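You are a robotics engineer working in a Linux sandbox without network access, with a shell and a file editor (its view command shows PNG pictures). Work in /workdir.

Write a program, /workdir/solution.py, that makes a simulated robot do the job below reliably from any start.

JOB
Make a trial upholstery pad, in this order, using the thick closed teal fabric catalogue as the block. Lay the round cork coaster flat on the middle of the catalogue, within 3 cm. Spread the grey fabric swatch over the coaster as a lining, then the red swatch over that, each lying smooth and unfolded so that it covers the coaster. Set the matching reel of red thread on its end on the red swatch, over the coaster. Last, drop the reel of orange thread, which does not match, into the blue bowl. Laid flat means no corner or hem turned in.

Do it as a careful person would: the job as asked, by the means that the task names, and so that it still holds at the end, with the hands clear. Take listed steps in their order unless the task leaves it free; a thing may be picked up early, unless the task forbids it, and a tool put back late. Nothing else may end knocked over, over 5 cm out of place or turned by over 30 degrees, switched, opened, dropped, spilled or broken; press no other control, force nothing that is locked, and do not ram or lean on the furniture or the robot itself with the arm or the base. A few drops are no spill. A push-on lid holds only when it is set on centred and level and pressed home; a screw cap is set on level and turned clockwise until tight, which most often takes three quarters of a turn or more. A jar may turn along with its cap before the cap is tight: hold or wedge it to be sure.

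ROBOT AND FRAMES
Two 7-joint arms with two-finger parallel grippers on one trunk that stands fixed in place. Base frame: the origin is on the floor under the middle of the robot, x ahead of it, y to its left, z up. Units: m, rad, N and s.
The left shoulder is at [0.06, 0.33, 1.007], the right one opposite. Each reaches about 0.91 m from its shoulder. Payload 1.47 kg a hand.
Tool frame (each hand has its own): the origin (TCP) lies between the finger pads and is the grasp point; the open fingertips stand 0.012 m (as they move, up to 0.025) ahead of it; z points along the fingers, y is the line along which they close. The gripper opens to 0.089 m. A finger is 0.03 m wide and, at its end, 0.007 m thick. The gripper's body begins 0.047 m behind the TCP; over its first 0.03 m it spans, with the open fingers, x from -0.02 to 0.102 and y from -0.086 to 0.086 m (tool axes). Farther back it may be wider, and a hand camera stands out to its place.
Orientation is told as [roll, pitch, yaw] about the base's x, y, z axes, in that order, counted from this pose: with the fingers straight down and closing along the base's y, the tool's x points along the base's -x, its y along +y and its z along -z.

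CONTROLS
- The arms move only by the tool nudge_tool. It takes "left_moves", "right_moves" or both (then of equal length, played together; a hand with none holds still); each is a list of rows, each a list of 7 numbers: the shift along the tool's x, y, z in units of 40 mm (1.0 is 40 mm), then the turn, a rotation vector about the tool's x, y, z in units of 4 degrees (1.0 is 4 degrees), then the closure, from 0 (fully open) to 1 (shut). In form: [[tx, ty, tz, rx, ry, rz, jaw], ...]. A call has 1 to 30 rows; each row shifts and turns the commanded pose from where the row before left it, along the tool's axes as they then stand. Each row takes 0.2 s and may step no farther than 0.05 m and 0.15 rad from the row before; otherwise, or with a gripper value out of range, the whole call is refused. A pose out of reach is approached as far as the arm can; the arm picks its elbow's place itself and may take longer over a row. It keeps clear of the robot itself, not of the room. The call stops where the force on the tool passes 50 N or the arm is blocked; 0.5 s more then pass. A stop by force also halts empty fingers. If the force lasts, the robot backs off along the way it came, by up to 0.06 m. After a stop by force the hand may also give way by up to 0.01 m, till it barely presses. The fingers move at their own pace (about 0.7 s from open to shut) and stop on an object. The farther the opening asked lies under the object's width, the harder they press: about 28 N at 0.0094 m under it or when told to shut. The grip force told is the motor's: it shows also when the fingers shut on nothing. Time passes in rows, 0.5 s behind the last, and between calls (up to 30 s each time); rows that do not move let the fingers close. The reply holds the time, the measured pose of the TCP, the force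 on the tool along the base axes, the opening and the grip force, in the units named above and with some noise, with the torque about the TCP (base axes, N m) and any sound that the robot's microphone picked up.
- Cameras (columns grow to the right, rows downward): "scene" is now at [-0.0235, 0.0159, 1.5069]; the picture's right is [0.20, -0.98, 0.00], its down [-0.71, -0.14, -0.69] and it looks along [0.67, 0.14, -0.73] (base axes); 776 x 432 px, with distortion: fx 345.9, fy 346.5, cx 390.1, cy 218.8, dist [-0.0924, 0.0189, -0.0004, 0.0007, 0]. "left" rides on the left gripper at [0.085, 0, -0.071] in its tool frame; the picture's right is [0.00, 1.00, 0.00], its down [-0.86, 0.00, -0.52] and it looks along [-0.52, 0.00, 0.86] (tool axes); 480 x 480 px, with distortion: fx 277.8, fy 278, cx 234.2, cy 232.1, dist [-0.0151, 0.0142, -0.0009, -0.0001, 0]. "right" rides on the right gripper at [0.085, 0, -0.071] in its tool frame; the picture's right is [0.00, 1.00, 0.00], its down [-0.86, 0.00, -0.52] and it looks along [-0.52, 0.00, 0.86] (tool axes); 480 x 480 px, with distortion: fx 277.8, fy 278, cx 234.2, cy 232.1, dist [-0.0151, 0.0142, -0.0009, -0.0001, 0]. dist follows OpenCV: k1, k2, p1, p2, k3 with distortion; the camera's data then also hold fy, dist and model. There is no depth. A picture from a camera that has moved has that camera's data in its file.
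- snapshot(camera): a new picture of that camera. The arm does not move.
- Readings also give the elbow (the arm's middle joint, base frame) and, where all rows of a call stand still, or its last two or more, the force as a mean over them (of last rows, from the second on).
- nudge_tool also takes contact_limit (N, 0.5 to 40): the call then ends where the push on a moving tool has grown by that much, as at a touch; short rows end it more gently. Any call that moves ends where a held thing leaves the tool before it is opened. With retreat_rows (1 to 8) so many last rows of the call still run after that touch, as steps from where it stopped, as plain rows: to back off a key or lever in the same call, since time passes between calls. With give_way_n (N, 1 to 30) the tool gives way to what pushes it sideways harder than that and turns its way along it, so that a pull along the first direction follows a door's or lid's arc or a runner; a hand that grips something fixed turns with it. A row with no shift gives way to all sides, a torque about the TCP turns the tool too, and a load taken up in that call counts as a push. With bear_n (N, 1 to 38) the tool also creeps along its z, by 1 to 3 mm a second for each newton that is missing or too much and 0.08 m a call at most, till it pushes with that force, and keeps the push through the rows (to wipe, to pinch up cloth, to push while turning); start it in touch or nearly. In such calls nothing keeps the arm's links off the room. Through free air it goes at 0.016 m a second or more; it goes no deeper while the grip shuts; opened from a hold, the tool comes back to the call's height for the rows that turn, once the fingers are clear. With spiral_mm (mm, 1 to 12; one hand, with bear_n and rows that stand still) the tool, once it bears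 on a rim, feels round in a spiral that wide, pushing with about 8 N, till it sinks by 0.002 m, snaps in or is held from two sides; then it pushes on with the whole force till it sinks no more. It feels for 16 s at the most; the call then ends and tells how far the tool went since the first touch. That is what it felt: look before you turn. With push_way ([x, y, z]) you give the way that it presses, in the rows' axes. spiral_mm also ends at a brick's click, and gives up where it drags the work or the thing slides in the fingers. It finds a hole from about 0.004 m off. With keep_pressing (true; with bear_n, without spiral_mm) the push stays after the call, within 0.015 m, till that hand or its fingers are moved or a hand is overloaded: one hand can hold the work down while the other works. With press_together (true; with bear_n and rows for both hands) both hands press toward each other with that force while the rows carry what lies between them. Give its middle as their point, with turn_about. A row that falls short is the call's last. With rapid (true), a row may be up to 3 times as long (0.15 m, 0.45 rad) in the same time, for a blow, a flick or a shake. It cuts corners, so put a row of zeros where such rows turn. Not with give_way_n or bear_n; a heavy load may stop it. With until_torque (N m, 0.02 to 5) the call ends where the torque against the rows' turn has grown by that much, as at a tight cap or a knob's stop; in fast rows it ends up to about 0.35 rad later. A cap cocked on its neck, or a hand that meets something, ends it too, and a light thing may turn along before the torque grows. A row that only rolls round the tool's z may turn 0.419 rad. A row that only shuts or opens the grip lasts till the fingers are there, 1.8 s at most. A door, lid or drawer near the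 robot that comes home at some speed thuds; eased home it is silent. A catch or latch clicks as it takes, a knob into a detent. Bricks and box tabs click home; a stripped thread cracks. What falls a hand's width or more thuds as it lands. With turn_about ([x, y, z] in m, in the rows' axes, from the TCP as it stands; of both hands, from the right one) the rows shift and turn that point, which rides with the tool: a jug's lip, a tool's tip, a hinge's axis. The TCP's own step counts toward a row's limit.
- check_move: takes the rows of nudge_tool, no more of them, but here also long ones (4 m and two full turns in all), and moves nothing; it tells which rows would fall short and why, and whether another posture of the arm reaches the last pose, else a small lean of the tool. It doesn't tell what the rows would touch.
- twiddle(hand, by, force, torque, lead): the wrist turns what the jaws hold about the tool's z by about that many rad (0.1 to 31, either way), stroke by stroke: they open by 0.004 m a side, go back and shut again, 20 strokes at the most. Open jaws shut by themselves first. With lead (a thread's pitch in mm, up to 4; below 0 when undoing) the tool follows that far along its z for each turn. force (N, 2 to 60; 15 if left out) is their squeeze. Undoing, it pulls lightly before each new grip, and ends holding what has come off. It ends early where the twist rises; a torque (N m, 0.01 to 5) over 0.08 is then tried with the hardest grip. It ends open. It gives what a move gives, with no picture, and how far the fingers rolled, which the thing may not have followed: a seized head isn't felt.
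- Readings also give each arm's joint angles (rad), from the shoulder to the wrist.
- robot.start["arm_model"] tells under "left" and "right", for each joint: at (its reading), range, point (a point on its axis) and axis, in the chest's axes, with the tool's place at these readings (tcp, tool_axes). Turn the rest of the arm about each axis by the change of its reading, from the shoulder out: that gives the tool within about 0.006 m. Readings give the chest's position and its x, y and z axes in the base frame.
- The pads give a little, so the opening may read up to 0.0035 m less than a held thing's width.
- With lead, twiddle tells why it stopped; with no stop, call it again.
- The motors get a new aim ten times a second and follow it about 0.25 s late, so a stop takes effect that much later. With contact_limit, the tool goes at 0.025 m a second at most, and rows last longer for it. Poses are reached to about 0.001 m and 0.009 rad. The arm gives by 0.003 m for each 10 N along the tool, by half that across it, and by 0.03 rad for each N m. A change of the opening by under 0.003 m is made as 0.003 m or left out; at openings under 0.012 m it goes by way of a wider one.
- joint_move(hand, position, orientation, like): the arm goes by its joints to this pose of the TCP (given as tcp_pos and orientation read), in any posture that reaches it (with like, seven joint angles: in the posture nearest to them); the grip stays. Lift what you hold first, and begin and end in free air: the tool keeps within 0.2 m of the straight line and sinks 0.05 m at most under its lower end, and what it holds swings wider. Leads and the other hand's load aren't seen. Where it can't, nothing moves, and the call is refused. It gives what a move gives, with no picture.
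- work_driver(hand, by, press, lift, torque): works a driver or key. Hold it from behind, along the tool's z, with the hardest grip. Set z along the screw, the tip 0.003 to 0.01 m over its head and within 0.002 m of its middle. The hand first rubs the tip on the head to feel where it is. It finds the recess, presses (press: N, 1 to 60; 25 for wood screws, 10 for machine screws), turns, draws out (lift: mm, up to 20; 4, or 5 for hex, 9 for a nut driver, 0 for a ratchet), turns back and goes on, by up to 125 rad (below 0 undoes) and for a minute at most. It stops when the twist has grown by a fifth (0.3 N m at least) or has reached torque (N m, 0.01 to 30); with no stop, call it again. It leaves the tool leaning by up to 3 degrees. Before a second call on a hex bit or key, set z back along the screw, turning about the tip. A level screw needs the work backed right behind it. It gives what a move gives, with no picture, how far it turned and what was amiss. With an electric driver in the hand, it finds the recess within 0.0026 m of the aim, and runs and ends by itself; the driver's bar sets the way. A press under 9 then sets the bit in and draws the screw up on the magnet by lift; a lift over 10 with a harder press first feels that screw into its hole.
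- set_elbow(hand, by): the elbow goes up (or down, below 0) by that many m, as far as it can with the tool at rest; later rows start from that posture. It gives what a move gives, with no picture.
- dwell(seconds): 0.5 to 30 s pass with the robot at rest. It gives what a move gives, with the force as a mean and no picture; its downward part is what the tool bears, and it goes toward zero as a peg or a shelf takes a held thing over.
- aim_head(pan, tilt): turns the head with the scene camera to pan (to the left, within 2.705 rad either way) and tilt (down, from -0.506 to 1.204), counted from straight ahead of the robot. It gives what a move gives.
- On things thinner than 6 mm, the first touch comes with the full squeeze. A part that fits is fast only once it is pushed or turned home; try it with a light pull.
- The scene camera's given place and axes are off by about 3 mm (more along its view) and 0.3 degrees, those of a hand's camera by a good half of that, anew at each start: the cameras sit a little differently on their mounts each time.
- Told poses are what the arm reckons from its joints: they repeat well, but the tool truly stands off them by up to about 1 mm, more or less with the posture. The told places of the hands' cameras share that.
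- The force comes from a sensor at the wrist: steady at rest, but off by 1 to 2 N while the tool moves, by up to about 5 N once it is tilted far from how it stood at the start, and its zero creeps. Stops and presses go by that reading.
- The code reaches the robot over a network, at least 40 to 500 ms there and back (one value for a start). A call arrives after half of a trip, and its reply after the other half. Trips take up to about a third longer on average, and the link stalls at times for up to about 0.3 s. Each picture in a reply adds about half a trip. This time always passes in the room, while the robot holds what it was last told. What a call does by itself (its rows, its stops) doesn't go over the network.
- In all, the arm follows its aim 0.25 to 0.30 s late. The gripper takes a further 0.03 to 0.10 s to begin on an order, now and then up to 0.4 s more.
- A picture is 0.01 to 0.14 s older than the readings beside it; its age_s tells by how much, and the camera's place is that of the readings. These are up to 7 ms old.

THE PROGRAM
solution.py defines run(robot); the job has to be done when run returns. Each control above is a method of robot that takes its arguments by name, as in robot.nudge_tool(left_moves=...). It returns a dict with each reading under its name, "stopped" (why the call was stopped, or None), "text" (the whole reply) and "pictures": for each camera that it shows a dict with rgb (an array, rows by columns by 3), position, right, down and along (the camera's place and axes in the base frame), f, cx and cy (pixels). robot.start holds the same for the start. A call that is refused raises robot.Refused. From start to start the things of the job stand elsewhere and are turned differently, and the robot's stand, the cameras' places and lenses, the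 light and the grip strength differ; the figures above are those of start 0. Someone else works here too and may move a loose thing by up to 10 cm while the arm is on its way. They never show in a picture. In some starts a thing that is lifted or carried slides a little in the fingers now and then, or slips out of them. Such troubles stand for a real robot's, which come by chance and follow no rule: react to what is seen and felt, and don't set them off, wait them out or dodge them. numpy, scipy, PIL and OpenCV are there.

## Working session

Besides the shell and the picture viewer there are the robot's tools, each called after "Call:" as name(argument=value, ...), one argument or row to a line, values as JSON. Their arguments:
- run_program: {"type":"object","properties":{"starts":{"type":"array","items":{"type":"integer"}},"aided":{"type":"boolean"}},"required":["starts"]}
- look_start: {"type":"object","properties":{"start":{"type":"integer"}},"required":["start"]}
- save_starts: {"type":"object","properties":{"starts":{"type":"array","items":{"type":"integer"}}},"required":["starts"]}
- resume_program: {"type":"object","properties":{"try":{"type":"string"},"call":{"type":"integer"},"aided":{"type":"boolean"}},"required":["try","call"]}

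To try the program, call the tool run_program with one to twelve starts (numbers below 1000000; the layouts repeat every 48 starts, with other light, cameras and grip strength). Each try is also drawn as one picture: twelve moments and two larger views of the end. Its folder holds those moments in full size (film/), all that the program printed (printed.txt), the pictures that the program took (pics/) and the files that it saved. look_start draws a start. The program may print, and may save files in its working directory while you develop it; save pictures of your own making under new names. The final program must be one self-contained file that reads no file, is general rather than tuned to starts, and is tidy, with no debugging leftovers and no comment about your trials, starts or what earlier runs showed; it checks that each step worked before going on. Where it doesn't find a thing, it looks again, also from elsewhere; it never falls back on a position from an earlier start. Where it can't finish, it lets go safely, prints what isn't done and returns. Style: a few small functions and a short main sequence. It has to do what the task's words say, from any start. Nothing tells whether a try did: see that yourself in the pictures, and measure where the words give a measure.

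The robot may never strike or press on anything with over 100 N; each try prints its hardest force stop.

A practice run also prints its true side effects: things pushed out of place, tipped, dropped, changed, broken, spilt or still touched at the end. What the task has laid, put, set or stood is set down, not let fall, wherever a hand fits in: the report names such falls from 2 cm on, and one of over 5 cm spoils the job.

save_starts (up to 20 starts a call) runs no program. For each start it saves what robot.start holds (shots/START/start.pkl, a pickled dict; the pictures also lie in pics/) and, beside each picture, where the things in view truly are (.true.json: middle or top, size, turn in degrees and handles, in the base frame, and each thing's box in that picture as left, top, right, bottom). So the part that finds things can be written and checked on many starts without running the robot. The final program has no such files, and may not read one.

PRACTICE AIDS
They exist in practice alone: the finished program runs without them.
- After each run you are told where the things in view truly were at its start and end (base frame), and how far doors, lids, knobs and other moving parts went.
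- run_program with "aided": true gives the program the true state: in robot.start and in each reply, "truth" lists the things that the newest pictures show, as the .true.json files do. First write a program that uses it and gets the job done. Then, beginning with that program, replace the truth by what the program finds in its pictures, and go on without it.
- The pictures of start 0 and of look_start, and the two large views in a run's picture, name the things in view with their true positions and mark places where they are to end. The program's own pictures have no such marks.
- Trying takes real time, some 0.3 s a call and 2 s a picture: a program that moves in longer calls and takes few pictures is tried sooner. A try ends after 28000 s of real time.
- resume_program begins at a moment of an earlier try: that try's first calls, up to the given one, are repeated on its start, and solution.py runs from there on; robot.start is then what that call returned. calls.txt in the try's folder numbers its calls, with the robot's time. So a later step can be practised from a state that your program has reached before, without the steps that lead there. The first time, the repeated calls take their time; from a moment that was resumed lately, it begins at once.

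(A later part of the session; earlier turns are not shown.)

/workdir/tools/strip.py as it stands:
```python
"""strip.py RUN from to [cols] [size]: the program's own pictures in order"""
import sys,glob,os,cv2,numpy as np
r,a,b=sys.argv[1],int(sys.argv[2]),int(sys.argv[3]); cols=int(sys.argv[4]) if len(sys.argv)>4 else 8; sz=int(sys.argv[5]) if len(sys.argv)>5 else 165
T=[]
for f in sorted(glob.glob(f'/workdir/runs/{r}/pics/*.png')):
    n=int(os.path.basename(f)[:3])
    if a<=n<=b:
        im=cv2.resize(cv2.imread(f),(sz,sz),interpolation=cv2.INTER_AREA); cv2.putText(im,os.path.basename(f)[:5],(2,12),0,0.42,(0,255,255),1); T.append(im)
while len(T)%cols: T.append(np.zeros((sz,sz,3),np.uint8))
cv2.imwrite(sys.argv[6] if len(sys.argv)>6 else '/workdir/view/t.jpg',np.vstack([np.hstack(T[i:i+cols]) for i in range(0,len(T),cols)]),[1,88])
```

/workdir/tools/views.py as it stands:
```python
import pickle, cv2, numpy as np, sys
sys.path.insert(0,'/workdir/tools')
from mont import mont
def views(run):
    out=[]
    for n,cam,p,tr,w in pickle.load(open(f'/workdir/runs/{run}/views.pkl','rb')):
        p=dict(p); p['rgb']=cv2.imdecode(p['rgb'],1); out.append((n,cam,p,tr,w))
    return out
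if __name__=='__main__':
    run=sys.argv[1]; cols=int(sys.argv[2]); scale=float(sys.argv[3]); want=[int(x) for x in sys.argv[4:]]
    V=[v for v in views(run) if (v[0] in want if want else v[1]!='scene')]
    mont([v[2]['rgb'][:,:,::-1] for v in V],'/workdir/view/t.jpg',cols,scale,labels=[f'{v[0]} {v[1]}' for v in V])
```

View /workdir/view/t.jpg

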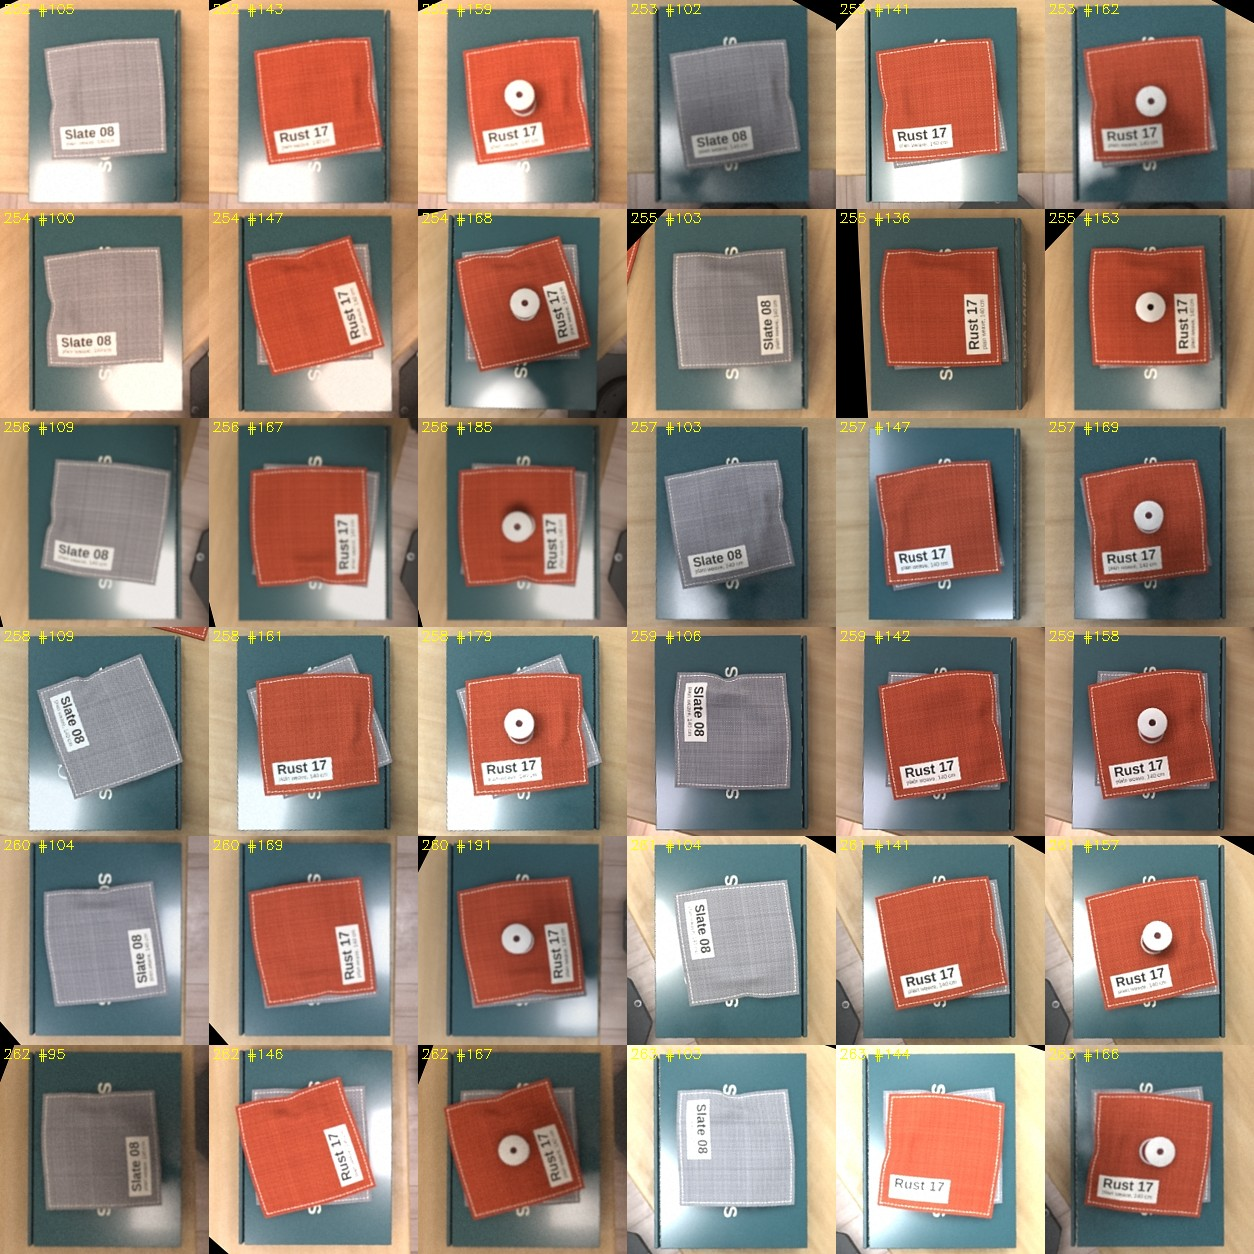

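Call:
run_program(
  starts=[264,265,266,267,268,269,270,271,272,273,274,275],
)

```text
start 264: the program ran to its end; ended at 303 s after 167 calls; force stops 0; side effects: none; picture: runs/077_start264/film.png
truly, at the start (base frame, m): coaster middle [0.498, 0.349, 0.753], turned -76.0 degrees; fabric catalogue middle [0.487, -0.081, 0.764], turned -93.0 degrees; fabric swatch middle [0.746, 0.039, 0.751], its own corners [[0.679, 0.103, 0.751], [0.683, -0.026, 0.751], [0.812, -0.024, 0.751], [0.808, 0.105, 0.751]], 100% lying open; coaster top [0.498, 0.349, 0.756], turned -76.0 degrees; fabric swatch middle [0.746, -0.121, 0.751], its own corners [[0.684, -0.052, 0.752], [0.678, -0.182, 0.751], [0.807, -0.189, 0.751], [0.813, -0.059, 0.751]], 100% lying open; thread spool middle [0.561, -0.369, 0.771], turned -107.0 degrees; thread spool middle [0.416, -0.383, 0.771], turned 13.0 degrees; slop bowl middle [0.463, -0.558, 0.793], turned 136.0 degrees; fabric catalogue cover middle [0.49, -0.081, 0.776], turned to -0.0 degrees (shut 0.0, open 178.0)
truly, at the end (base frame, m): coaster middle [0.489, -0.082, 0.781], turned -46.0 degrees; fabric catalogue middle [0.487, -0.081, 0.764], turned -93.0 degrees; fabric swatch middle [0.489, -0.086, 0.783], its own corners [[0.421, -0.025, 0.779], [0.429, -0.154, 0.779], [0.554, -0.148, 0.779], [0.549, -0.019, 0.779]], 100% lying open; coaster top [0.489, -0.082, 0.784], turned -46.0 degrees; fabric swatch middle [0.489, -0.078, 0.785], its own corners [[0.427, -0.011, 0.78], [0.424, -0.141, 0.78], [0.552, -0.143, 0.781], [0.551, -0.013, 0.78]], 100% lying open; thread spool middle [0.49, -0.078, 0.808], turned -72.0 degrees; thread spool middle [0.464, -0.559, 0.777], turned 32.0 degrees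; slop bowl middle [0.463, -0.558, 0.793], turned 136.0 degrees
truly, parts that move: fabric catalogue cover turns from 0 (shut) to 178 (open) degrees: -0 at the start, -0 to -0 on the way, -0 at the end; sewing drawer slides from 0 (shut) to 320 (open) mm: 0 at the start, 0 to 0 on the way, 0 at the end; sticky lint roll turns from 0 (shut) to 360 (open) degrees: -0 at the start, -0 to -0 on the way, -0 at the end; dial turns from 0 (shut) to 355 (open) degrees: 0 at the start, 0 to 0 on the way, 0 at the end; linen drawer slides from 0 (shut) to 320 (open) mm: 0 at the start, 0 to 0 on the way, 0 at the end

start 265: the program ran to its end; ended at 291 s after 163 calls; force stops 0; side effects: none; picture: runs/077_start265/film.png
truly, at the start (base frame, m): coaster middle [0.504, 0.419, 0.753], turned -159.0 degrees; fabric catalogue middle [0.504, 0.053, 0.764], turned -176.0 degrees; fabric swatch middle [0.746, 0.139, 0.751], its own corners [[0.679, 0.203, 0.751], [0.683, 0.074, 0.751], [0.812, 0.076, 0.751], [0.808, 0.205, 0.751]], 100% lying open; coaster top [0.504, 0.419, 0.756], turned -159.0 degrees; fabric swatch middle [0.746, -0.021, 0.751], its own corners [[0.684, 0.047, 0.752], [0.678, -0.082, 0.751], [0.807, -0.089, 0.751], [0.813, 0.04, 0.751]], 100% lying open; thread spool middle [0.409, -0.237, 0.771], turned 72.0 degrees; thread spool middle [0.579, -0.118, 0.771], turned -35.0 degrees; slop bowl middle [0.452, -0.388, 0.793], turned -14.0 degrees; fabric catalogue cover middle [0.504, 0.05, 0.776], turned to -0.0 degrees (shut 0.0, open 178.0)
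truly, at the end (base frame, m): fabric catalogue middle [0.504, 0.053, 0.764], turned -176.0 degrees; fabric swatch middle [0.503, 0.052, 0.783], its own corners [[0.428, 0.106, 0.779], [0.451, -0.021, 0.779], [0.576, -0.002, 0.779], [0.556, 0.125, 0.779]], 100% lying open; coaster top [0.505, 0.055, 0.784], turned -126.0 degrees; fabric swatch middle [0.509, 0.05, 0.785], its own corners [[0.432, 0.1, 0.781], [0.462, -0.026, 0.78], [0.584, -0.001, 0.78], [0.558, 0.126, 0.78]], 100% lying open; thread spool middle [0.508, 0.06, 0.808], turned 140.0 degrees; thread spool middle [0.456, -0.39, 0.777], turned -85.0 degrees; slop bowl middle [0.452, -0.388, 0.793], turned -14.0 degrees
truly, parts that move: fabric catalogue cover turns from 0 (shut) to 178 (open) degrees: -0 at the start, -0 to -0 on the way, -0 at the end; sewing drawer slides from 0 (shut) to 320 (open) mm: 0 at the start, 0 to 0 on the way, 0 at the end; sticky lint roll turns from 0 (shut) to 360 (open) degrees: -0 at the start, -0 to -0 on the way, -0 at the end; dial turns from 0 (shut) to 355 (open) degrees: 0 at the start, 0 to 0 on the way, 0 at the end; linen drawer slides from 0 (shut) to 320 (open) mm: 0 at the start, 0 to 0 on the way, 0 at the end

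start 266: the program ran to its end; ended at 299 s after 157 calls; force stops 0; side effects: none; picture: runs/077_start266/film.png
truly, at the start (base frame, m): coaster middle [0.568, 0.347, 0.753], turned 118.0 degrees; fabric catalogue middle [0.538, 0.074, 0.764], turned 177.0 degrees; fabric swatch middle [0.796, 0.089, 0.751], its own corners [[0.729, 0.153, 0.751], [0.733, 0.024, 0.751], [0.862, 0.026, 0.751], [0.858, 0.155, 0.751]], 100% lying open; coaster top [0.568, 0.347, 0.756], turned 118.0 degrees; fabric swatch middle [0.796, -0.071, 0.751], its own corners [[0.734, -0.002, 0.752], [0.728, -0.132, 0.751], [0.857, -0.139, 0.751], [0.863, -0.009, 0.751]], 100% lying open; thread spool middle [0.641, -0.126, 0.771], turned 145.0 degrees; thread spool middle [0.584, -0.209, 0.771], turned -145.0 degrees; slop bowl middle [0.584, -0.496, 0.793], turned -134.0 degrees; fabric catalogue cover middle [0.538, 0.071, 0.776], turned to -0.0 degrees (shut 0.0, open 178.0)
truly, at the end (base frame, m): fabric catalogue middle [0.538, 0.074, 0.764], turned 177.0 degrees; fabric swatch middle [0.542, 0.072, 0.783], its own corners [[0.477, 0.138, 0.779], [0.479, 0.008, 0.779], [0.604, 0.007, 0.779], [0.606, 0.136, 0.779]], 99% lying open; coaster top [0.542, 0.076, 0.784], turned 138.0 degrees; fabric swatch middle [0.538, 0.075, 0.785], its own corners [[0.478, 0.006, 0.781], [0.606, 0.017, 0.781], [0.599, 0.142, 0.78], [0.47, 0.135, 0.78]], 100% lying open; thread spool middle [0.536, 0.076, 0.808], turned -179.0 degrees; thread spool middle [0.58, -0.494, 0.777], turned -168.0 degrees; slop bowl middle [0.584, -0.496, 0.793], turned -134.0 degrees
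truly, parts that move: fabric catalogue cover turns from 0 (shut) to 178 (open) degrees: -0 at the start, -0 to -0 on the way, -0 at the end; sewing drawer slides from 0 (shut) to 320 (open) mm: 0 at the start, 0 to 0 on the way, 0 at the end; sticky lint roll turns from 0 (shut) to 360 (open) degrees: -0 at the start, -0 to -0 on the way, -0 at the end; dial turns from 0 (shut) to 355 (open) degrees: 0 at the start, 0 to 0 on the way, 0 at the end; linen drawer slides from 0 (shut) to 320 (open) mm: 0 at the start, 0 to 0 on the way, 0 at the end

start 267: the program ran to its end; ended at 331 s after 184 calls; force stops 0; side effects: none; picture: runs/077_start267/film.png
truly, at the start (base frame, m): coaster middle [0.631, 0.316, 0.753], turned -122.0 degrees; fabric catalogue middle [0.546, 0.03, 0.764], turned 31.0 degrees; fabric swatch middle [0.796, 0.089, 0.751], its own corners [[0.729, 0.153, 0.751], [0.733, 0.024, 0.751], [0.862, 0.026, 0.751], [0.858, 0.155, 0.751]], 100% lying open; coaster top [0.631, 0.316, 0.756], turned -122.0 degrees; fabric swatch middle [0.796, -0.071, 0.751], its own corners [[0.734, -0.002, 0.752], [0.728, -0.132, 0.751], [0.857, -0.139, 0.751], [0.863, -0.009, 0.751]], 100% lying open; thread spool middle [0.475, -0.248, 0.771], turned -154.0 degrees; thread spool middle [0.62, -0.33, 0.771], turned -24.0 degrees; slop bowl middle [0.567, -0.474, 0.793], turned 125.0 degrees; fabric catalogue cover middle [0.544, 0.033, 0.776], turned to -0.0 degrees (shut 0.0, open 178.0)
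truly, at the end (base frame, m): fabric catalogue middle [0.546, 0.03, 0.764], turned 31.0 degrees; fabric swatch middle [0.548, 0.031, 0.783], its own corners [[0.563, 0.121, 0.779], [0.459, 0.043, 0.779], [0.536, -0.06, 0.779], [0.636, 0.022, 0.779]], 100% lying open; coaster top [0.551, 0.027, 0.784], turned -101.0 degrees; fabric swatch middle [0.549, 0.026, 0.786], its own corners [[0.462, 0.049, 0.781], [0.528, -0.062, 0.78], [0.638, 0.006, 0.779], [0.567, 0.113, 0.781]], 100% lying open; thread spool middle [0.546, 0.027, 0.808], turned -135.0 degrees; thread spool middle [0.565, -0.473, 0.777], turned -5.0 degrees; slop bowl middle [0.567, -0.474, 0.793], turned 125.0 degrees
truly, parts that move: fabric catalogue cover turns from 0 (shut) to 178 (open) degrees: -0 at the start, -0 to -0 on the way, -0 at the end; sewing drawer slides from 0 (shut) to 320 (open) mm: 0 at the start, 0 to 0 on the way, 0 at the end; sticky lint roll turns from 0 (shut) to 360 (open) degrees: -0 at the start, -0 to -0 on the way, -0 at the end; dial turns from 0 (shut) to 355 (open) degrees: 0 at the start, 0 to 0 on the way, 0 at the end; linen drawer slides from 0 (shut) to 320 (open) mm: 0 at the start, 0 to 0 on the way, 0 at the end

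start 268: the program ran to its end; ended at 299 s after 156 calls; force stops 0; side effects: none; picture: runs/077_start268/film.png
truly, at the start (base frame, m): coaster middle [0.661, 0.385, 0.753], turned 10.0 degrees; fabric catalogue middle [0.574, 0.146, 0.764], turned -126.0 degrees; fabric swatch middle [0.796, 0.039, 0.751], its own corners [[0.729, 0.103, 0.751], [0.733, -0.026, 0.751], [0.862, -0.024, 0.751], [0.858, 0.105, 0.751]], 100% lying open; coaster top [0.661, 0.385, 0.756], turned 10.0 degrees; fabric swatch middle [0.796, -0.121, 0.751], its own corners [[0.734, -0.052, 0.752], [0.728, -0.182, 0.751], [0.857, -0.189, 0.751], [0.863, -0.059, 0.751]], 100% lying open; thread spool middle [0.463, -0.383, 0.771], turned -70.0 degrees; thread spool middle [0.496, -0.227, 0.771], turned 119.0 degrees; slop bowl middle [0.622, -0.251, 0.793], turned 35.0 degrees
truly, at the end (base frame, m): fabric catalogue middle [0.574, 0.146, 0.764], turned -126.0 degrees; fabric swatch middle [0.575, 0.145, 0.783], its own corners [[0.552, 0.233, 0.779], [0.488, 0.121, 0.779], [0.6, 0.058, 0.779], [0.66, 0.172, 0.779]], 100% lying open; coaster top [0.578, 0.143, 0.784], turned 26.0 degrees; fabric swatch middle [0.575, 0.148, 0.785], its own corners [[0.485, 0.133, 0.78], [0.591, 0.059, 0.781], [0.664, 0.165, 0.78], [0.556, 0.235, 0.78]], 100% lying open; thread spool middle [0.575, 0.143, 0.808], turned -21.0 degrees; thread spool middle [0.62, -0.254, 0.777], turned 111.0 degrees; slop bowl middle [0.622, -0.251, 0.793], turned 35.0 degrees
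truly, parts that move: fabric catalogue cover turns from 0 (shut) to 178 (open) degrees: -0 at the start, -0 to -0 on the way, -0 at the end; sewing drawer slides from 0 (shut) to 320 (open) mm: 0 at the start, 0 to 0 on the way, 0 at the end; sticky lint roll turns from 0 (shut) to 360 (open) degrees: -0 at the start, -0 to -0 on the way, -0 at the end; dial turns from 0 (shut) to 355 (open) degrees: 0 at the start, 0 to 0 on the way, 0 at the end

start 269: the program ran to its end; ended at 496 s after 285 calls; force stops 0; side effects: none; picture: runs/077_start269/film.png
truly, at the start (base frame, m): coaster middle [0.634, 0.163, 0.753], turned 176.0 degrees; fabric catalogue middle [0.554, -0.077, 0.764], turned -165.0 degrees; fabric swatch middle [0.796, 0.039, 0.751], its own corners [[0.729, 0.103, 0.751], [0.733, -0.026, 0.751], [0.862, -0.024, 0.751], [0.858, 0.105, 0.751]], 100% lying open; coaster top [0.634, 0.163, 0.756], turned 176.0 degrees; fabric swatch middle [0.796, -0.121, 0.751], its own corners [[0.734, -0.053, 0.752], [0.728, -0.182, 0.751], [0.857, -0.189, 0.751], [0.863, -0.06, 0.751]], 100% lying open; thread spool middle [0.564, -0.24, 0.771], turned 28.0 degrees; thread spool middle [0.65, -0.301, 0.771], turned 136.0 degrees; slop bowl middle [0.514, -0.62, 0.793], turned -13.0 degrees; fabric catalogue cover middle [0.555, -0.08, 0.776], turned to -0.0 degrees (shut 0.0, open 178.0)
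truly, at the end (base frame, m): fabric catalogue middle [0.554, -0.077, 0.764], turned -165.0 degrees; fabric swatch middle [0.558, -0.077, 0.783], its own corners [[0.601, 0.004, 0.779], [0.478, -0.035, 0.779], [0.517, -0.158, 0.779], [0.639, -0.115, 0.779]], 100% lying open; coaster top [0.556, -0.076, 0.784], turned -160.0 degrees; fabric swatch middle [0.554, -0.071, 0.785], its own corners [[0.478, -0.02, 0.779], [0.505, -0.146, 0.78], [0.631, -0.119, 0.781], [0.6, 0.006, 0.781]], 100% lying open; thread spool middle [0.555, -0.073, 0.808], turned 44.0 degrees; thread spool middle [0.715, -0.32, 0.771], turned 141.0 degrees; slop bowl middle [0.514, -0.62, 0.793], turned -13.0 degrees
truly, parts that move: fabric catalogue cover turns from 0 (shut) to 178 (open) degrees: -0 at the start, -0 to -0 on the way, -0 at the end; sewing drawer slides from 0 (shut) to 320 (open) mm: 0 at the start, 0 to 0 on the way, 0 at the end; sticky lint roll turns from 0 (shut) to 360 (open) degrees: -0 at the start, -0 to -0 on the way, -0 at the end; dial turns from 0 (shut) to 355 (open) degrees: 0 at the start, 0 to 0 on the way, 0 at the end
Stopped: the orange reel does not come to its place. Not done: drop the orange reel into the bowl.

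start 270: the program ran to its end; ended at 362 s after 170 calls; force stops 0; side effects: none; picture: runs/077_start270/film.png
truly, at the start (base frame, m): coaster middle [0.462, 0.446, 0.753], turned -168.0 degrees; fabric catalogue middle [0.578, 0.021, 0.764], turned -91.0 degrees; fabric swatch middle [0.746, 0.139, 0.751], its own corners [[0.679, 0.203, 0.751], [0.683, 0.074, 0.751], [0.812, 0.076, 0.751], [0.808, 0.205, 0.751]], 100% lying open; coaster top [0.462, 0.446, 0.756], turned -168.0 degrees; fabric swatch middle [0.746, -0.021, 0.751], its own corners [[0.684, 0.047, 0.752], [0.678, -0.082, 0.751], [0.807, -0.089, 0.751], [0.813, 0.04, 0.751]], 100% lying open; thread spool middle [0.558, -0.228, 0.771], turned -67.0 degrees; thread spool middle [0.407, -0.056, 0.771], turned 120.0 degrees; slop bowl middle [0.569, -0.442, 0.793], turned 79.0 degrees; fabric catalogue cover middle [0.581, 0.021, 0.776], turned to -0.0 degrees (shut 0.0, open 178.0)
truly, at the end (base frame, m): fabric catalogue middle [0.578, 0.021, 0.764], turned -91.0 degrees; fabric swatch middle [0.576, 0.027, 0.783], its own corners [[0.508, 0.088, 0.779], [0.518, -0.041, 0.779], [0.642, -0.035, 0.779], [0.637, 0.094, 0.779]], 100% lying open; coaster top [0.579, 0.025, 0.784], turned -136.0 degrees; fabric swatch middle [0.581, 0.027, 0.785], its own corners [[0.51, 0.084, 0.781], [0.526, -0.044, 0.781], [0.65, -0.032, 0.78], [0.638, 0.097, 0.781]], 100% lying open; thread spool middle [0.581, 0.024, 0.808], turned -57.0 degrees; thread spool middle [0.585, -0.422, 0.77], turned -105.0 degrees; slop bowl middle [0.569, -0.442, 0.793], turned 79.0 degrees
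truly, parts that move: fabric catalogue cover turns from 0 (shut) to 178 (open) degrees: -0 at the start, -0 to -0 on the way, -0 at the end; sticky lint roll turns from 0 (shut) to 360 (open) degrees: -0 at the start, -0 to -0 on the way, -0 at the end; sewing drawer slides from 0 (shut) to 320 (open) mm: 0 at the start, 0 to 0 on the way, 0 at the end; dial turns from 0 (shut) to 355 (open) degrees: 0 at the start, 0 to 0 on the way, 0 at the end; linen drawer slides from 0 (shut) to 320 (open) mm: 0 at the start, 0 to 0 on the way, 0 at the end; iron heat dial turns from 0 (shut) to 270 (open) degrees: 0 at the start, 0 to 0 on the way, 0 at the end

start 271: the program ran to its end; ended at 481 s after 209 calls; force stops 0; side effects: none; picture: runs/077_start271/film.png
truly, at the start (base frame, m): coaster middle [0.611, 0.249, 0.753], turned -14.0 degrees; fabric catalogue middle [0.58, 0.041, 0.764], turned -74.0 degrees; fabric swatch middle [0.796, 0.089, 0.751], its own corners [[0.729, 0.153, 0.751], [0.733, 0.024, 0.751], [0.862, 0.026, 0.751], [0.858, 0.155, 0.751]], 100% lying open; coaster top [0.611, 0.249, 0.756], turned -14.0 degrees; fabric swatch middle [0.796, -0.071, 0.751], its own corners [[0.734, -0.003, 0.752], [0.728, -0.132, 0.751], [0.857, -0.139, 0.751], [0.863, -0.01, 0.751]], 100% lying open; thread spool middle [0.483, -0.275, 0.771], turned -178.0 degrees; thread spool middle [0.591, -0.292, 0.771], turned -53.0 degrees; slop bowl middle [0.527, -0.473, 0.793], turned 140.0 degrees; fabric catalogue cover middle [0.583, 0.042, 0.776], turned to -0.0 degrees (shut 0.0, open 178.0); spare sofa leg middle [0.8, -0.26, 0.879], turned -86.0 degrees
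truly, at the end (base frame, m): fabric catalogue middle [0.58, 0.041, 0.764], turned -74.0 degrees; fabric swatch middle [0.577, 0.046, 0.783], its own corners [[0.608, 0.131, 0.779], [0.492, 0.073, 0.781], [0.551, -0.041, 0.779], [0.66, 0.021, 0.779]], 100% lying open; coaster top [0.58, 0.041, 0.784], turned 19.0 degrees; fabric swatch middle [0.58, 0.04, 0.786], its own corners [[0.495, 0.074, 0.782], [0.548, -0.044, 0.78], [0.663, 0.007, 0.78], [0.609, 0.124, 0.781]], 100% lying open; thread spool middle [0.578, 0.044, 0.808], turned -152.0 degrees; thread spool middle [0.526, -0.471, 0.777], turned -82.0 degrees; slop bowl middle [0.527, -0.473, 0.793], turned 140.0 degrees
truly, parts that move: fabric catalogue cover turns from 0 (shut) to 178 (open) degrees: -0 at the start, -0 to -0 on the way, -0 at the end; sewing drawer slides from 0 (shut) to 320 (open) mm: 0 at the start, 0 to 0 on the way, 0 at the end; sticky lint roll turns from 0 (shut) to 360 (open) degrees: -0 at the start, -0 to -0 on the way, -0 at the end; dial turns from 0 (shut) to 355 (open) degrees: 0 at the start, 0 to 0 on the way, 0 at the end; linen drawer slides from 0 (shut) to 320 (open) mm: 0 at the start, 0 to 0 on the way, 0 at the end

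start 272: the program ran to its end; ended at 294 s after 155 calls; force stops 0; side effects: none; picture: runs/077_start272/film.png
truly, at the start (base frame, m): coaster middle [0.612, 0.442, 0.753], turned -15.0 degrees; fabric catalogue middle [0.548, 0.061, 0.764], turned -78.0 degrees; fabric swatch middle [0.796, 0.089, 0.751], its own corners [[0.729, 0.153, 0.751], [0.733, 0.024, 0.751], [0.862, 0.026, 0.751], [0.858, 0.155, 0.751]], 100% lying open; coaster top [0.612, 0.442, 0.756], turned -15.0 degrees; fabric swatch middle [0.796, -0.071, 0.751], its own corners [[0.734, -0.003, 0.752], [0.728, -0.132, 0.751], [0.857, -0.139, 0.751], [0.863, -0.01, 0.751]], 100% lying open; thread spool middle [0.497, -0.121, 0.771], turned 20.0 degrees; thread spool middle [0.604, -0.219, 0.771], turned -20.0 degrees; slop bowl middle [0.593, -0.523, 0.793], turned 166.0 degrees; fabric catalogue cover middle [0.551, 0.061, 0.776], turned to -0.0 degrees (shut 0.0, open 178.0)
truly, at the end (base frame, m): fabric catalogue middle [0.548, 0.061, 0.764], turned -78.0 degrees; fabric swatch middle [0.546, 0.055, 0.783], its own corners [[0.465, 0.098, 0.779], [0.506, -0.025, 0.779], [0.625, 0.012, 0.779], [0.588, 0.135, 0.779]], 100% lying open; coaster top [0.552, 0.058, 0.784], turned 8.0 degrees; fabric swatch middle [0.551, 0.057, 0.785], its own corners [[0.467, 0.094, 0.781], [0.515, -0.026, 0.78], [0.634, 0.021, 0.779], [0.584, 0.14, 0.78]], 100% lying open; thread spool middle [0.55, 0.056, 0.808], turned 31.0 degrees; thread spool middle [0.591, -0.523, 0.777], turned -45.0 degrees; slop bowl middle [0.593, -0.523, 0.793], turned 166.0 degrees
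truly, parts that move: fabric catalogue cover turns from 0 (shut) to 178 (open) degrees: -0 at the start, -0 to -0 on the way, -0 at the end; sewing drawer slides from 0 (shut) to 320 (open) mm: 0 at the start, 0 to 0 on the way, 0 at the end; sticky lint roll turns from 0 (shut) to 360 (open) degrees: -0 at the start, -0 to -0 on the way, -0 at the end; dial turns from 0 (shut) to 355 (open) degrees: 0 at the start, 0 to 0 on the way, 0 at the end; linen drawer slides from 0 (shut) to 320 (open) mm: 0 at the start, 0 to 0 on the way, 0 at the end; iron heat dial turns from 0 (shut) to 270 (open) degrees: 0 at the start, 0 to 0 on the way, 0 at the end

start 273: the program ran to its end; ended at 138 s after 69 calls; force stops 0; side effects: none; picture: runs/077_start273/film.png
truly, at the start (base frame, m): coaster middle [0.63, 0.405, 0.753], turned -122.0 degrees; fabric catalogue middle [0.545, 0.043, 0.764], turned -152.0 degrees; fabric swatch middle [0.796, 0.089, 0.751], its own corners [[0.729, 0.153, 0.751], [0.733, 0.024, 0.751], [0.862, 0.026, 0.751], [0.858, 0.155, 0.751]], 100% lying open; coaster top [0.63, 0.405, 0.756], turned -122.0 degrees; fabric swatch middle [0.796, -0.071, 0.751], its own corners [[0.734, -0.003, 0.752], [0.728, -0.132, 0.751], [0.857, -0.139, 0.751], [0.863, -0.01, 0.751]], 100% lying open; thread spool middle [0.478, -0.122, 0.771], turned -57.0 degrees; thread spool middle [0.614, -0.15, 0.771], turned -77.0 degrees; slop bowl middle [0.553, -0.564, 0.793], turned -124.0 degrees; fabric catalogue cover middle [0.547, 0.04, 0.776], turned to -0.0 degrees (shut 0.0, open 178.0)
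truly, at the end (base frame, m): coaster middle [0.63, 0.405, 0.753], turned -122.0 degrees; fabric catalogue middle [0.545, 0.043, 0.764], turned -152.0 degrees; fabric swatch middle [0.796, 0.089, 0.751], its own corners [[0.729, 0.153, 0.751], [0.733, 0.024, 0.751], [0.862, 0.026, 0.751], [0.858, 0.155, 0.751]], 100% lying open; coaster top [0.63, 0.405, 0.756], turned -122.0 degrees; fabric swatch middle [0.796, -0.071, 0.751], its own corners [[0.734, -0.003, 0.752], [0.728, -0.132, 0.751], [0.857, -0.139, 0.751], [0.863, -0.01, 0.751]], 100% lying open; thread spool middle [0.478, -0.122, 0.771], turned -57.0 degrees; thread spool middle [0.614, -0.15, 0.771], turned -77.0 degrees; slop bowl middle [0.553, -0.564, 0.793], turned -124.0 degrees
truly, parts that move: fabric catalogue cover turns from 0 (shut) to 178 (open) degrees: -0 at the start, -0 to -0 on the way, -0 at the end; sewing drawer slides from 0 (shut) to 320 (open) mm: 0 at the start, 0 to 0 on the way, 0 at the end; sticky lint roll turns from 0 (shut) to 360 (open) degrees: -0 at the start, -0 to -0 on the way, -0 at the end
Stopped: the catalogue cannot be made out. Not done: lay the coaster on the catalogue; spread the grey swatch; spread the red swatch; stand the red reel on the pad; drop the orange reel into the bowl.

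start 274: the program ran to its end; ended at 257 s after 144 calls; force stops 0; side effects: none; picture: runs/077_start274/film.png
truly, at the start (base frame, m): coaster middle [0.517, 0.38, 0.753], turned 85.0 degrees; fabric catalogue middle [0.587, -0.053, 0.764], turned -159.0 degrees; fabric swatch middle [0.796, 0.039, 0.751], its own corners [[0.729, 0.103, 0.751], [0.733, -0.026, 0.751], [0.862, -0.024, 0.751], [0.858, 0.105, 0.751]], 100% lying open; coaster top [0.517, 0.38, 0.756], turned 85.0 degrees; fabric swatch middle [0.796, -0.121, 0.751], its own corners [[0.734, -0.053, 0.752], [0.728, -0.182, 0.751], [0.857, -0.189, 0.751], [0.863, -0.06, 0.751]], 100% lying open; thread spool middle [0.689, -0.359, 0.771], turned -135.0 degrees; thread spool middle [0.561, -0.388, 0.771], turned 176.0 degrees; slop bowl middle [0.58, -0.581, 0.793], turned 174.0 degrees; fabric catalogue cover middle [0.589, -0.056, 0.776], turned to -0.0 degrees (shut 0.0, open 178.0)
truly, at the end (base frame, m): fabric catalogue middle [0.587, -0.053, 0.764], turned -159.0 degrees; fabric swatch middle [0.589, -0.059, 0.783], its own corners [[0.629, 0.023, 0.779], [0.508, -0.02, 0.779], [0.549, -0.141, 0.779], [0.67, -0.095, 0.779]], 100% lying open; coaster top [0.59, -0.056, 0.784], turned 102.0 degrees; fabric swatch middle [0.59, -0.053, 0.785], its own corners [[0.5, -0.037, 0.78], [0.578, -0.14, 0.78], [0.676, -0.073, 0.779], [0.607, 0.035, 0.779]], 100% lying open; thread spool middle [0.59, -0.056, 0.808], turned -104.0 degrees; thread spool middle [0.578, -0.582, 0.777], turned 164.0 degrees; slop bowl middle [0.58, -0.581, 0.793], turned 174.0 degrees
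truly, parts that move: fabric catalogue cover turns from 0 (shut) to 178 (open) degrees: -0 at the start, -0 to -0 on the way, -0 at the end; sewing drawer slides from 0 (shut) to 320 (open) mm: 0 at the start, 0 to 0 on the way, 0 at the end; sticky lint roll turns from 0 (shut) to 360 (open) degrees: -0 at the start, -0 to -0 on the way, -0 at the end; dial turns from 0 (shut) to 355 (open) degrees: 0 at the start, 0 to 0 on the way, 0 at the end; linen drawer slides from 0 (shut) to 320 (open) mm: 0 at the start, 0 to 0 on the way, 0 at the end; iron heat dial turns from 0 (shut) to 270 (open) degrees: 0 at the start, 0 to 0 on the way, 0 at the end

start 275: the program ran to its end; ended at 274 s after 148 calls; force stops 0; side effects: none; picture: runs/077_start275/film.png
truly, at the start (base frame, m): coaster middle [0.652, 0.364, 0.753], turned -45.0 degrees; fabric catalogue middle [0.617, -0.039, 0.764], turned -88.0 degrees; fabric swatch middle [0.796, 0.089, 0.751], its own corners [[0.729, 0.153, 0.751], [0.733, 0.024, 0.751], [0.862, 0.026, 0.751], [0.858, 0.155, 0.751]], 100% lying open; coaster top [0.652, 0.364, 0.756], turned -45.0 degrees; fabric swatch middle [0.796, -0.071, 0.751], its own corners [[0.734, -0.003, 0.752], [0.728, -0.132, 0.751], [0.857, -0.139, 0.751], [0.863, -0.01, 0.751]], 100% lying open; thread spool middle [0.509, -0.239, 0.771], turned -77.0 degrees; thread spool middle [0.687, -0.186, 0.771], turned -9.0 degrees; slop bowl middle [0.574, -0.454, 0.793], turned -9.0 degrees; fabric catalogue cover middle [0.621, -0.039, 0.776], turned to -0.0 degrees (shut 0.0, open 178.0)
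truly, at the end (base frame, m): fabric catalogue middle [0.617, -0.039, 0.764], turned -88.0 degrees; fabric swatch middle [0.617, -0.043, 0.783], its own corners [[0.548, 0.019, 0.779], [0.557, -0.11, 0.779], [0.683, -0.105, 0.779], [0.677, 0.024, 0.779]], 100% lying open; coaster top [0.616, -0.042, 0.784], turned -11.0 degrees; fabric swatch middle [0.62, -0.042, 0.786], its own corners [[0.548, 0.013, 0.781], [0.567, -0.115, 0.78], [0.693, -0.095, 0.779], [0.667, 0.032, 0.781]], 100% lying open; thread spool middle [0.617, -0.042, 0.808], turned -59.0 degrees; thread spool middle [0.574, -0.454, 0.777], turned 40.0 degrees; slop bowl middle [0.574, -0.454, 0.793], turned -9.0 degrees
truly, parts that move: fabric catalogue cover turns from 0 (shut) to 178 (open) degrees: -0 at the start, -0 to -0 on the way, -0 at the end; sewing drawer slides from 0 (shut) to 320 (open) mm: 0 at the start, 0 to 0 on the way, 0 at the end; sticky lint roll turns from 0 (shut) to 360 (open) degrees: -0 at the start, -0 to -0 on the way, -0 at the end; dial turns from 0 (shut) to 355 (open) degrees: 0 at the start, 0 to 0 on the way, 0 at the end; linen drawer slides from 0 (shut) to 320 (open) mm: 0 at the start, 0 to 0 on the way, 0 at the end
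```

```bash
cd /workdir; python3 tools/strip.py 077_start273 1 45 4 300; cp view/t.jpg view/u273.jpg; ls runs/077_start269/pics/*.png | xargs -n1 basename | tr '\n' ' '; cat src/c_see.py
```

```text
000_left.png 000_right.png 000_scene.png 005_scene.png 009_left.png 011_left.png 013_left.png 016_left.png 018_left.png 020_left.png 026_left.png 034_left.png 036_left.png 048_left.png 061_left.png 063_left.png 065_left.png 068_left.png 075_left.png 081_left.png 085_left.png 094_left.png 096_left.png 103_right.png 106_right.png 110_right.png 115_right.png 119_right.png 133_left.png 135_left.png 142_right.png 145_right.png 151_right.png 158_right.png 160_right.png 163_right.png 172_right.png 174_right.png 178_scene.png 181_right.png 183_right.png 191_right.png 193_right.png 201_right.png 203_right.png 213_right.png 215_right.png 223_right.png 225_right.png 232_right.png 235_right.png 244_right.png 246_right.png 254_right.png 256_right.png 264_right.png 266_right.png 275_right.png 278_right.png 285_right.png 287_right.png 295_right.png 297_right.png 306_right.png 309_right.png 316_right.png 318_right.png 

# ---------------------------------------------------------------- seeing

# Log colour ratios (red/green, blue/green) relative to the table's wood, and their tolerances.
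TINTS = {
    "wood": [(0.01, -0.03), (0.14, 0.09)],
    "cork": [(0.08, -0.10), (0.14, 0.13)],
    "teal": [(-0.50, 0.29), (0.19, 0.14)],
    "grey": [(-0.16, 0.29), (0.11, 0.10)],
    "white": [(-0.14, 0.23), (0.12, 0.11)],
    "red": [(0.64, -0.04), (0.24, 0.20)],
    "crimson": [(0.95, 0.07), (0.30, 0.25)],
    "thread": [(1.10, 0.10), (0.26, 0.25)],
    "orange": [(0.50, -0.58), (0.22, 0.25)],
    "warm": [(0.25, -0.30), (0.40, 0.35)],
    "blue": [(-0.40, 0.50), (0.20, 0.10)],
}

# A patch of one colour at some height; outline gives the signed distance from its border.
Patch = namedtuple("Patch", "colour height outline band")
Thing = namedtuple("Thing", "name size height patches turns least_score toppled", defaults=[None])
Sighting = namedtuple("Sighting", "at turn score")


def disc(radius):
    return lambda x, y: np.hypot(x, y) - radius


def rectangle(length, width):
    return lambda x, y: np.maximum(abs(x) - length / 2, abs(y) - width / 2)


def corner(x, y):
    """The near left corner of the table, whose left edge runs along x."""
    return np.where(np.hypot(x, y) < 0.2, np.maximum(-x, y), np.inf)


SQUARE = rectangle(SWATCH, SWATCH)
WHITE_END = Patch("white", REEL_H, disc(REEL_R), 0.01)
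HOLE = Patch("spot", REEL_H, disc(0.003), 0.008)
THREAD = rectangle(0.033, 0.025)
TABLE_CORNER = Thing("table corner", 0.4, 0, [Patch("wood", 0, corner, 0.02)], 80, 0.5)
CATALOGUE = Thing("catalogue", 0.22, BOOK_H, [Patch("teal", BOOK_H - 0.004, rectangle(*BOOK), 0.02)], 180, 0.45)
COASTER = Thing("coaster", 0.1, COASTER_H, [Patch("cork", COASTER_H, disc(COASTER_R), 0.025)], 0, 0.6)
GREY = Thing("grey swatch", SWATCH, 0.002, [Patch("grey", 0.002, SQUARE, 0.02)], 90, 0.7)
RED = Thing("red swatch", SWATCH, 0.002, [Patch("red", 0.002, SQUARE, 0.02)], 90, 0.45)
BOWL = Thing("bowl", 0.13, BOWL_H, [Patch("blue", BOWL_H, disc(BOWL_R), 0.03)], 0, 0.45)
RED_REEL = Thing("red reel", 0.03, REEL_H, [WHITE_END, Patch("crimson", 0.01, disc(REEL_R), 0.012)], 0, 0.2,
                 Thing("red reel", 0.05, 2 * REEL_R, [Patch("thread", REEL_R, THREAD, 0.012)], 180, 0.42))
ORANGE_REEL = Thing("orange reel", 0.03, REEL_H, [Patch("orange", 0.01, disc(REEL_R), 0.012)], 0, 0.35,
                    Thing("orange reel", 0.05, 2 * REEL_R, [Patch("orange", REEL_R, THREAD, 0.012)], 180, 0.6))
RED_END = Thing("red reel", 0.03, REEL_H, [WHITE_END, HOLE], 0, 0.5)
ORANGE_END = Thing("orange reel", 0.01, REEL_H, [HOLE], 0, 0.65)


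def blur(image, sigma):
    return cv2.GaussianBlur(image, (0, 0), sigma)


class View:
    """A picture in which things are found by laying their outlines over its colours.

    What the picture does not show counts as fitting by the share unseen."""

    def __init__(self, picture, opening=None, unseen=0.0):
        self.camera, self.unseen = picture, unseen
        level = np.log(picture["rgb"].astype(np.float32) + 8)
        smooth = blur(level, 0.7)
        colour = np.dstack([smooth[..., ::2] - smooth[..., 1:2], smooth[..., 1]])
        colour -= self.wood(colour.reshape(-1, 3)[::7])
        self.tint, self.light = colour[..., :2], colour[..., 2]
        self.grain = (level[..., 1] - blur(level[..., 1], 2)) * np.exp(np.minimum(self.light + 0.3, 0))
        self.clear = np.ones_like(self.light) if opening is None else self.past_fingers(opening)

    def past_fingers(self, opening):
        """The pixels of a hand's camera that the hand itself does not hide."""
        row, column = np.indices(self.light.shape)
        aside = abs(column - self.camera["cx"])
        outer = 1300 * opening + np.interp(row, [250, 330, 380, 410], [28, 60, 125, 210])
        hidden = (row > 250) & (aside > 1080 * opening - 2) & (aside < outer) | (row > 420)
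        return np.float32(~hidden)

    @staticmethod
    def wood(colours):
        """The colour of the table in this light: that of the yellower ones among the warm pixels."""
        usual = np.array([0.18, -0.3, 5.1])
        warm = colours[(abs(colours - usual) < [0.16, 0.18, 0.8]).all(axis=1)]
        if len(warm) < 500:
            return usual
        return np.median(warm[abs(warm[:, 1] - np.percentile(warm[:, 1], 20)) < 0.08], axis=0)

    def layer(self, colour):
        """How well each pixel fits a colour, from 0 to 1."""
        if colour == "spot":
            return np.clip((cv2.morphologyEx(self.light, cv2.MORPH_BLACKHAT, np.ones((15, 15))) - 0.15) / 0.4, 0, 1)
        tint = blur(self.tint, 1.2) if colour == "cork" else self.tint
        middle, tolerance = TINTS[colour]
        fit = np.clip(2.5 - 1.5 * norm((tint - middle) / tolerance, axis=2), 0, 1)
        if colour == "cork":
            speckle = np.sqrt(abs(cv2.cornerMinEigenVal(self.grain, 5, ksize=1)))
            fit *= np.clip((speckle - 1.3 * np.percentile(speckle, 25) - 0.006) / 0.01, 0, 1)
        darkest = {"grey": -0.8, "white": -0.5}.get(colour, -2.5)
        return (fit * np.clip((self.light - darkest) / 0.2, 0, 1)).astype(np.float32)

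    def pixels(self, points):
        cam = self.camera
        rays = (points - cam["position"]) @ np.array([cam["right"], cam["down"], cam["along"]]).T
        x, y = np.moveaxis(rays[..., :2] / np.maximum(rays[..., 2:], 1e-3), -1, 0)
        k1, k2, p1, p2, k3 = cam["dist"]
        r2 = np.minimum(x * x + y * y, 3.0)
        k = 1 + r2 * (k1 + r2 * (k2 + r2 * k3))
        u = cam["f"] * (x * k + 2 * p1 * x * y + p2 * (r2 + 2 * x * x)) + cam["cx"]
        v = cam["fy"] * (y * k + p1 * (r2 + 2 * y * y) + 2 * p2 * x * y) + cam["cy"]
        return np.dstack([u, v]).clip(-9, 9999).astype(np.float32)

    def plan(self, layer, middle, reach, cell):
        """Seen from above, on the level through middle: where a colour is, and where it is not."""
        both = (np.dstack([layer, 1 - layer]) - self.unseen) * self.clear[..., None]
        x, y = grid(reach, cell)
        pixels = self.pixels(middle + np.dstack([x, y, 0 * x]))
        return cv2.split(cv2.remap(both, pixels, None, cv2.INTER_LINEAR) + self.unseen)

    def share(self, colour, middle, radius):
        """How much of a level disc shows a colour."""
        plan, _ = self.plan(self.layer(colour), middle, radius, 0.001)
        return plan[np.hypot(*grid(radius, 0.001)) < radius].mean()

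    def match(self, thing, near, reach, turns, cell):
        """The best fit of a thing that stands on the level of near, within reach of it."""
        x, y = grid(reach, cell)
        scores = np.ones((len(turns), *x.shape)) * (np.hypot(x, y) <= reach)
        for patch in thing.patches:
            size = 0.65 * thing.size + patch.band
            u, v = grid(size, cell)
            plans = self.plan(self.layer(patch.colour), near + patch.height * UP, x.max() + u.max(), cell)
            for score, turn in zip(scores, turns):
                distance = patch.outline(u * np.cos(turn) + v * np.sin(turn), v * np.cos(turn) - u * np.sin(turn))
                for plan, side in zip(plans, (-1, 1)):
                    band = np.clip(side * distance / cell + 0.5, 0, 1) * (abs(distance) < patch.band)
                    cover = cv2.matchTemplate(plan, (band / band.sum()).astype(np.float32), cv2.TM_CCORR)
                    score *= cover
        k, i, j = np.unravel_index(scores.argmax(), scores.shape)
        return Sighting(near + [x[i, j], y[i, j], 0], turns[k], scores[k, i, j])

    def find(self, thing, near, reach, facing=0.0):
        """A sighting of the thing within reach of near, or None."""
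        turns = facing + rad(np.arange(-thing.turns / 2, thing.turns / 2 + 1, 5))
        rough = self.match(thing, near, reach, turns, 0.005 if thing.size > 0.1 else 0.002)
        turns = rough.turn + rad(np.arange(-4, 5) if thing.turns else [0])
        fine = self.match(thing, rough.at, 0.01, turns, 0.00125)
        return fine if fine.score >= thing.least_score else None


def grid(reach, cell):
    steps = np.arange(-round(reach / cell), round(reach / cell) + 1) * cell
    return np.meshgrid(steps, steps, indexing="ij")
```

View /workdir/view/u273.jpg

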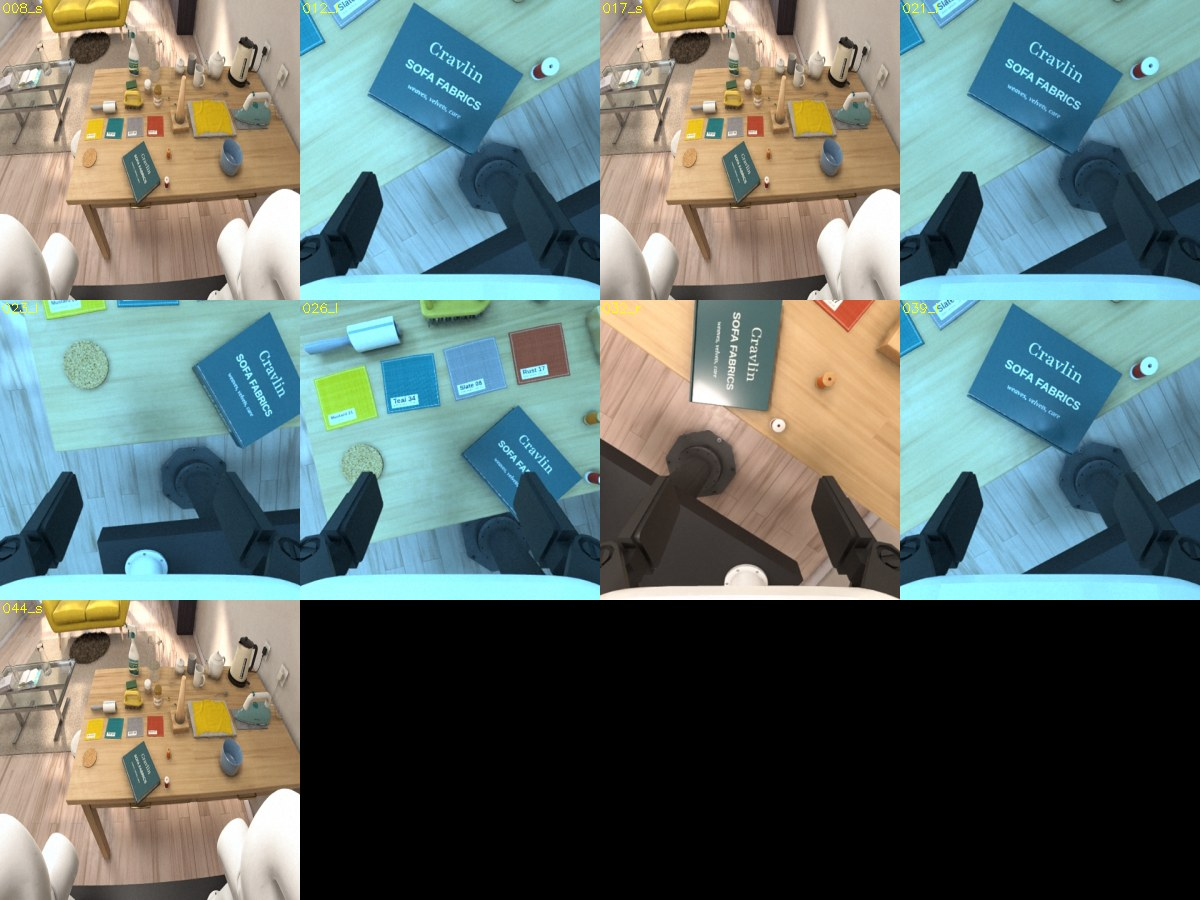

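```bash
cd /workdir; cat tools/lib.py; python3 tools/strip.py 077_start269 170 216 4 300; cp view/t.jpg view/u269.jpg; python3 - <<'E'
import cv2,numpy as np
a=[cv2.resize(cv2.imread(f'runs/077_start273/pics/000_{c}.png'),(w,400)) for c,w in(('left',400),('right',400),('scene',718))]
cv2.imwrite('view/u273b.jpg',np.hstack(a))
E
cat runs/077_start273/pics/000_left.json
```

```text
import sys,glob,re; sys.path.insert(0,'/workdir/tools')
from views import *
import types
S=types.ModuleType('S'); exec(''.join(open(f).read() for f in sorted(glob.glob('/workdir/src/*.py'))),S.__dict__)
np.set_printoptions(precision=3,suppress=True,linewidth=200)
def log(run): return open(f'/workdir/runs/{run}/log.txt').read().split('\n')
def runs(*pats): return [d.split('/')[-1] for p in pats for d in sorted(glob.glob(f'/workdir/runs/{p}*'))]
def width_at(L,n):
    w=0.0888
    for l in L:
        m=re.match(r'\[\s*(\d+) .* w ([\d.]+) F',l)
        if m and int(m[1])<n: w=float(m[2])
    return w
def phase_at(L,n):
    ph=''
    for l in L:
        m=re.match(r'\[\s*(\d+) .*>> (\w+)',l)
        if m and int(m[1])<n: ph=m[2]
    return ph
def truth(V,n,name):
    for v in sorted(V,key=lambda v:abs(v[0]-n)):
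        ts=[t for t in v[3] if t['name']==name and 'centre' in t]
        if ts: return ts

_views=views
def views(run):
    L=log(run); return [(n,cam,p,tr,None if cam=='scene' else width_at(L,n)) for n,cam,p,tr,w in _views(run)]
import json,os,cv2
def pic(run,n):
    f=glob.glob(f'/workdir/runs/{run}/pics/{n:03d}_*.json')[0]
    p={k:(np.array(v) if isinstance(v,list) else v) for k,v in json.load(open(f)).items()}; p['rgb']=cv2.imread(f[:-5]+'.png')[...,::-1]
    return p
def pics(run): return sorted({int(os.path.basename(f)[:3]) for f in glob.glob(f'/workdir/runs/{run}/pics/*.png')})
{"position": [0.3343, 0.194, 1.1176], "right": [0.0009, 1.0, 0.0007], "down": [0.8559, -0.0012, 0.5172], "along": [0.5172, 0.0001, -0.8559], "f": 277.8, "cx": 234.2, "cy": 232.1, "fy": 278.0, "dist": [-0.0151, 0.0142, -0.0009, -0.0001, 0], "model": "radial", "age_s": 0.093}
```

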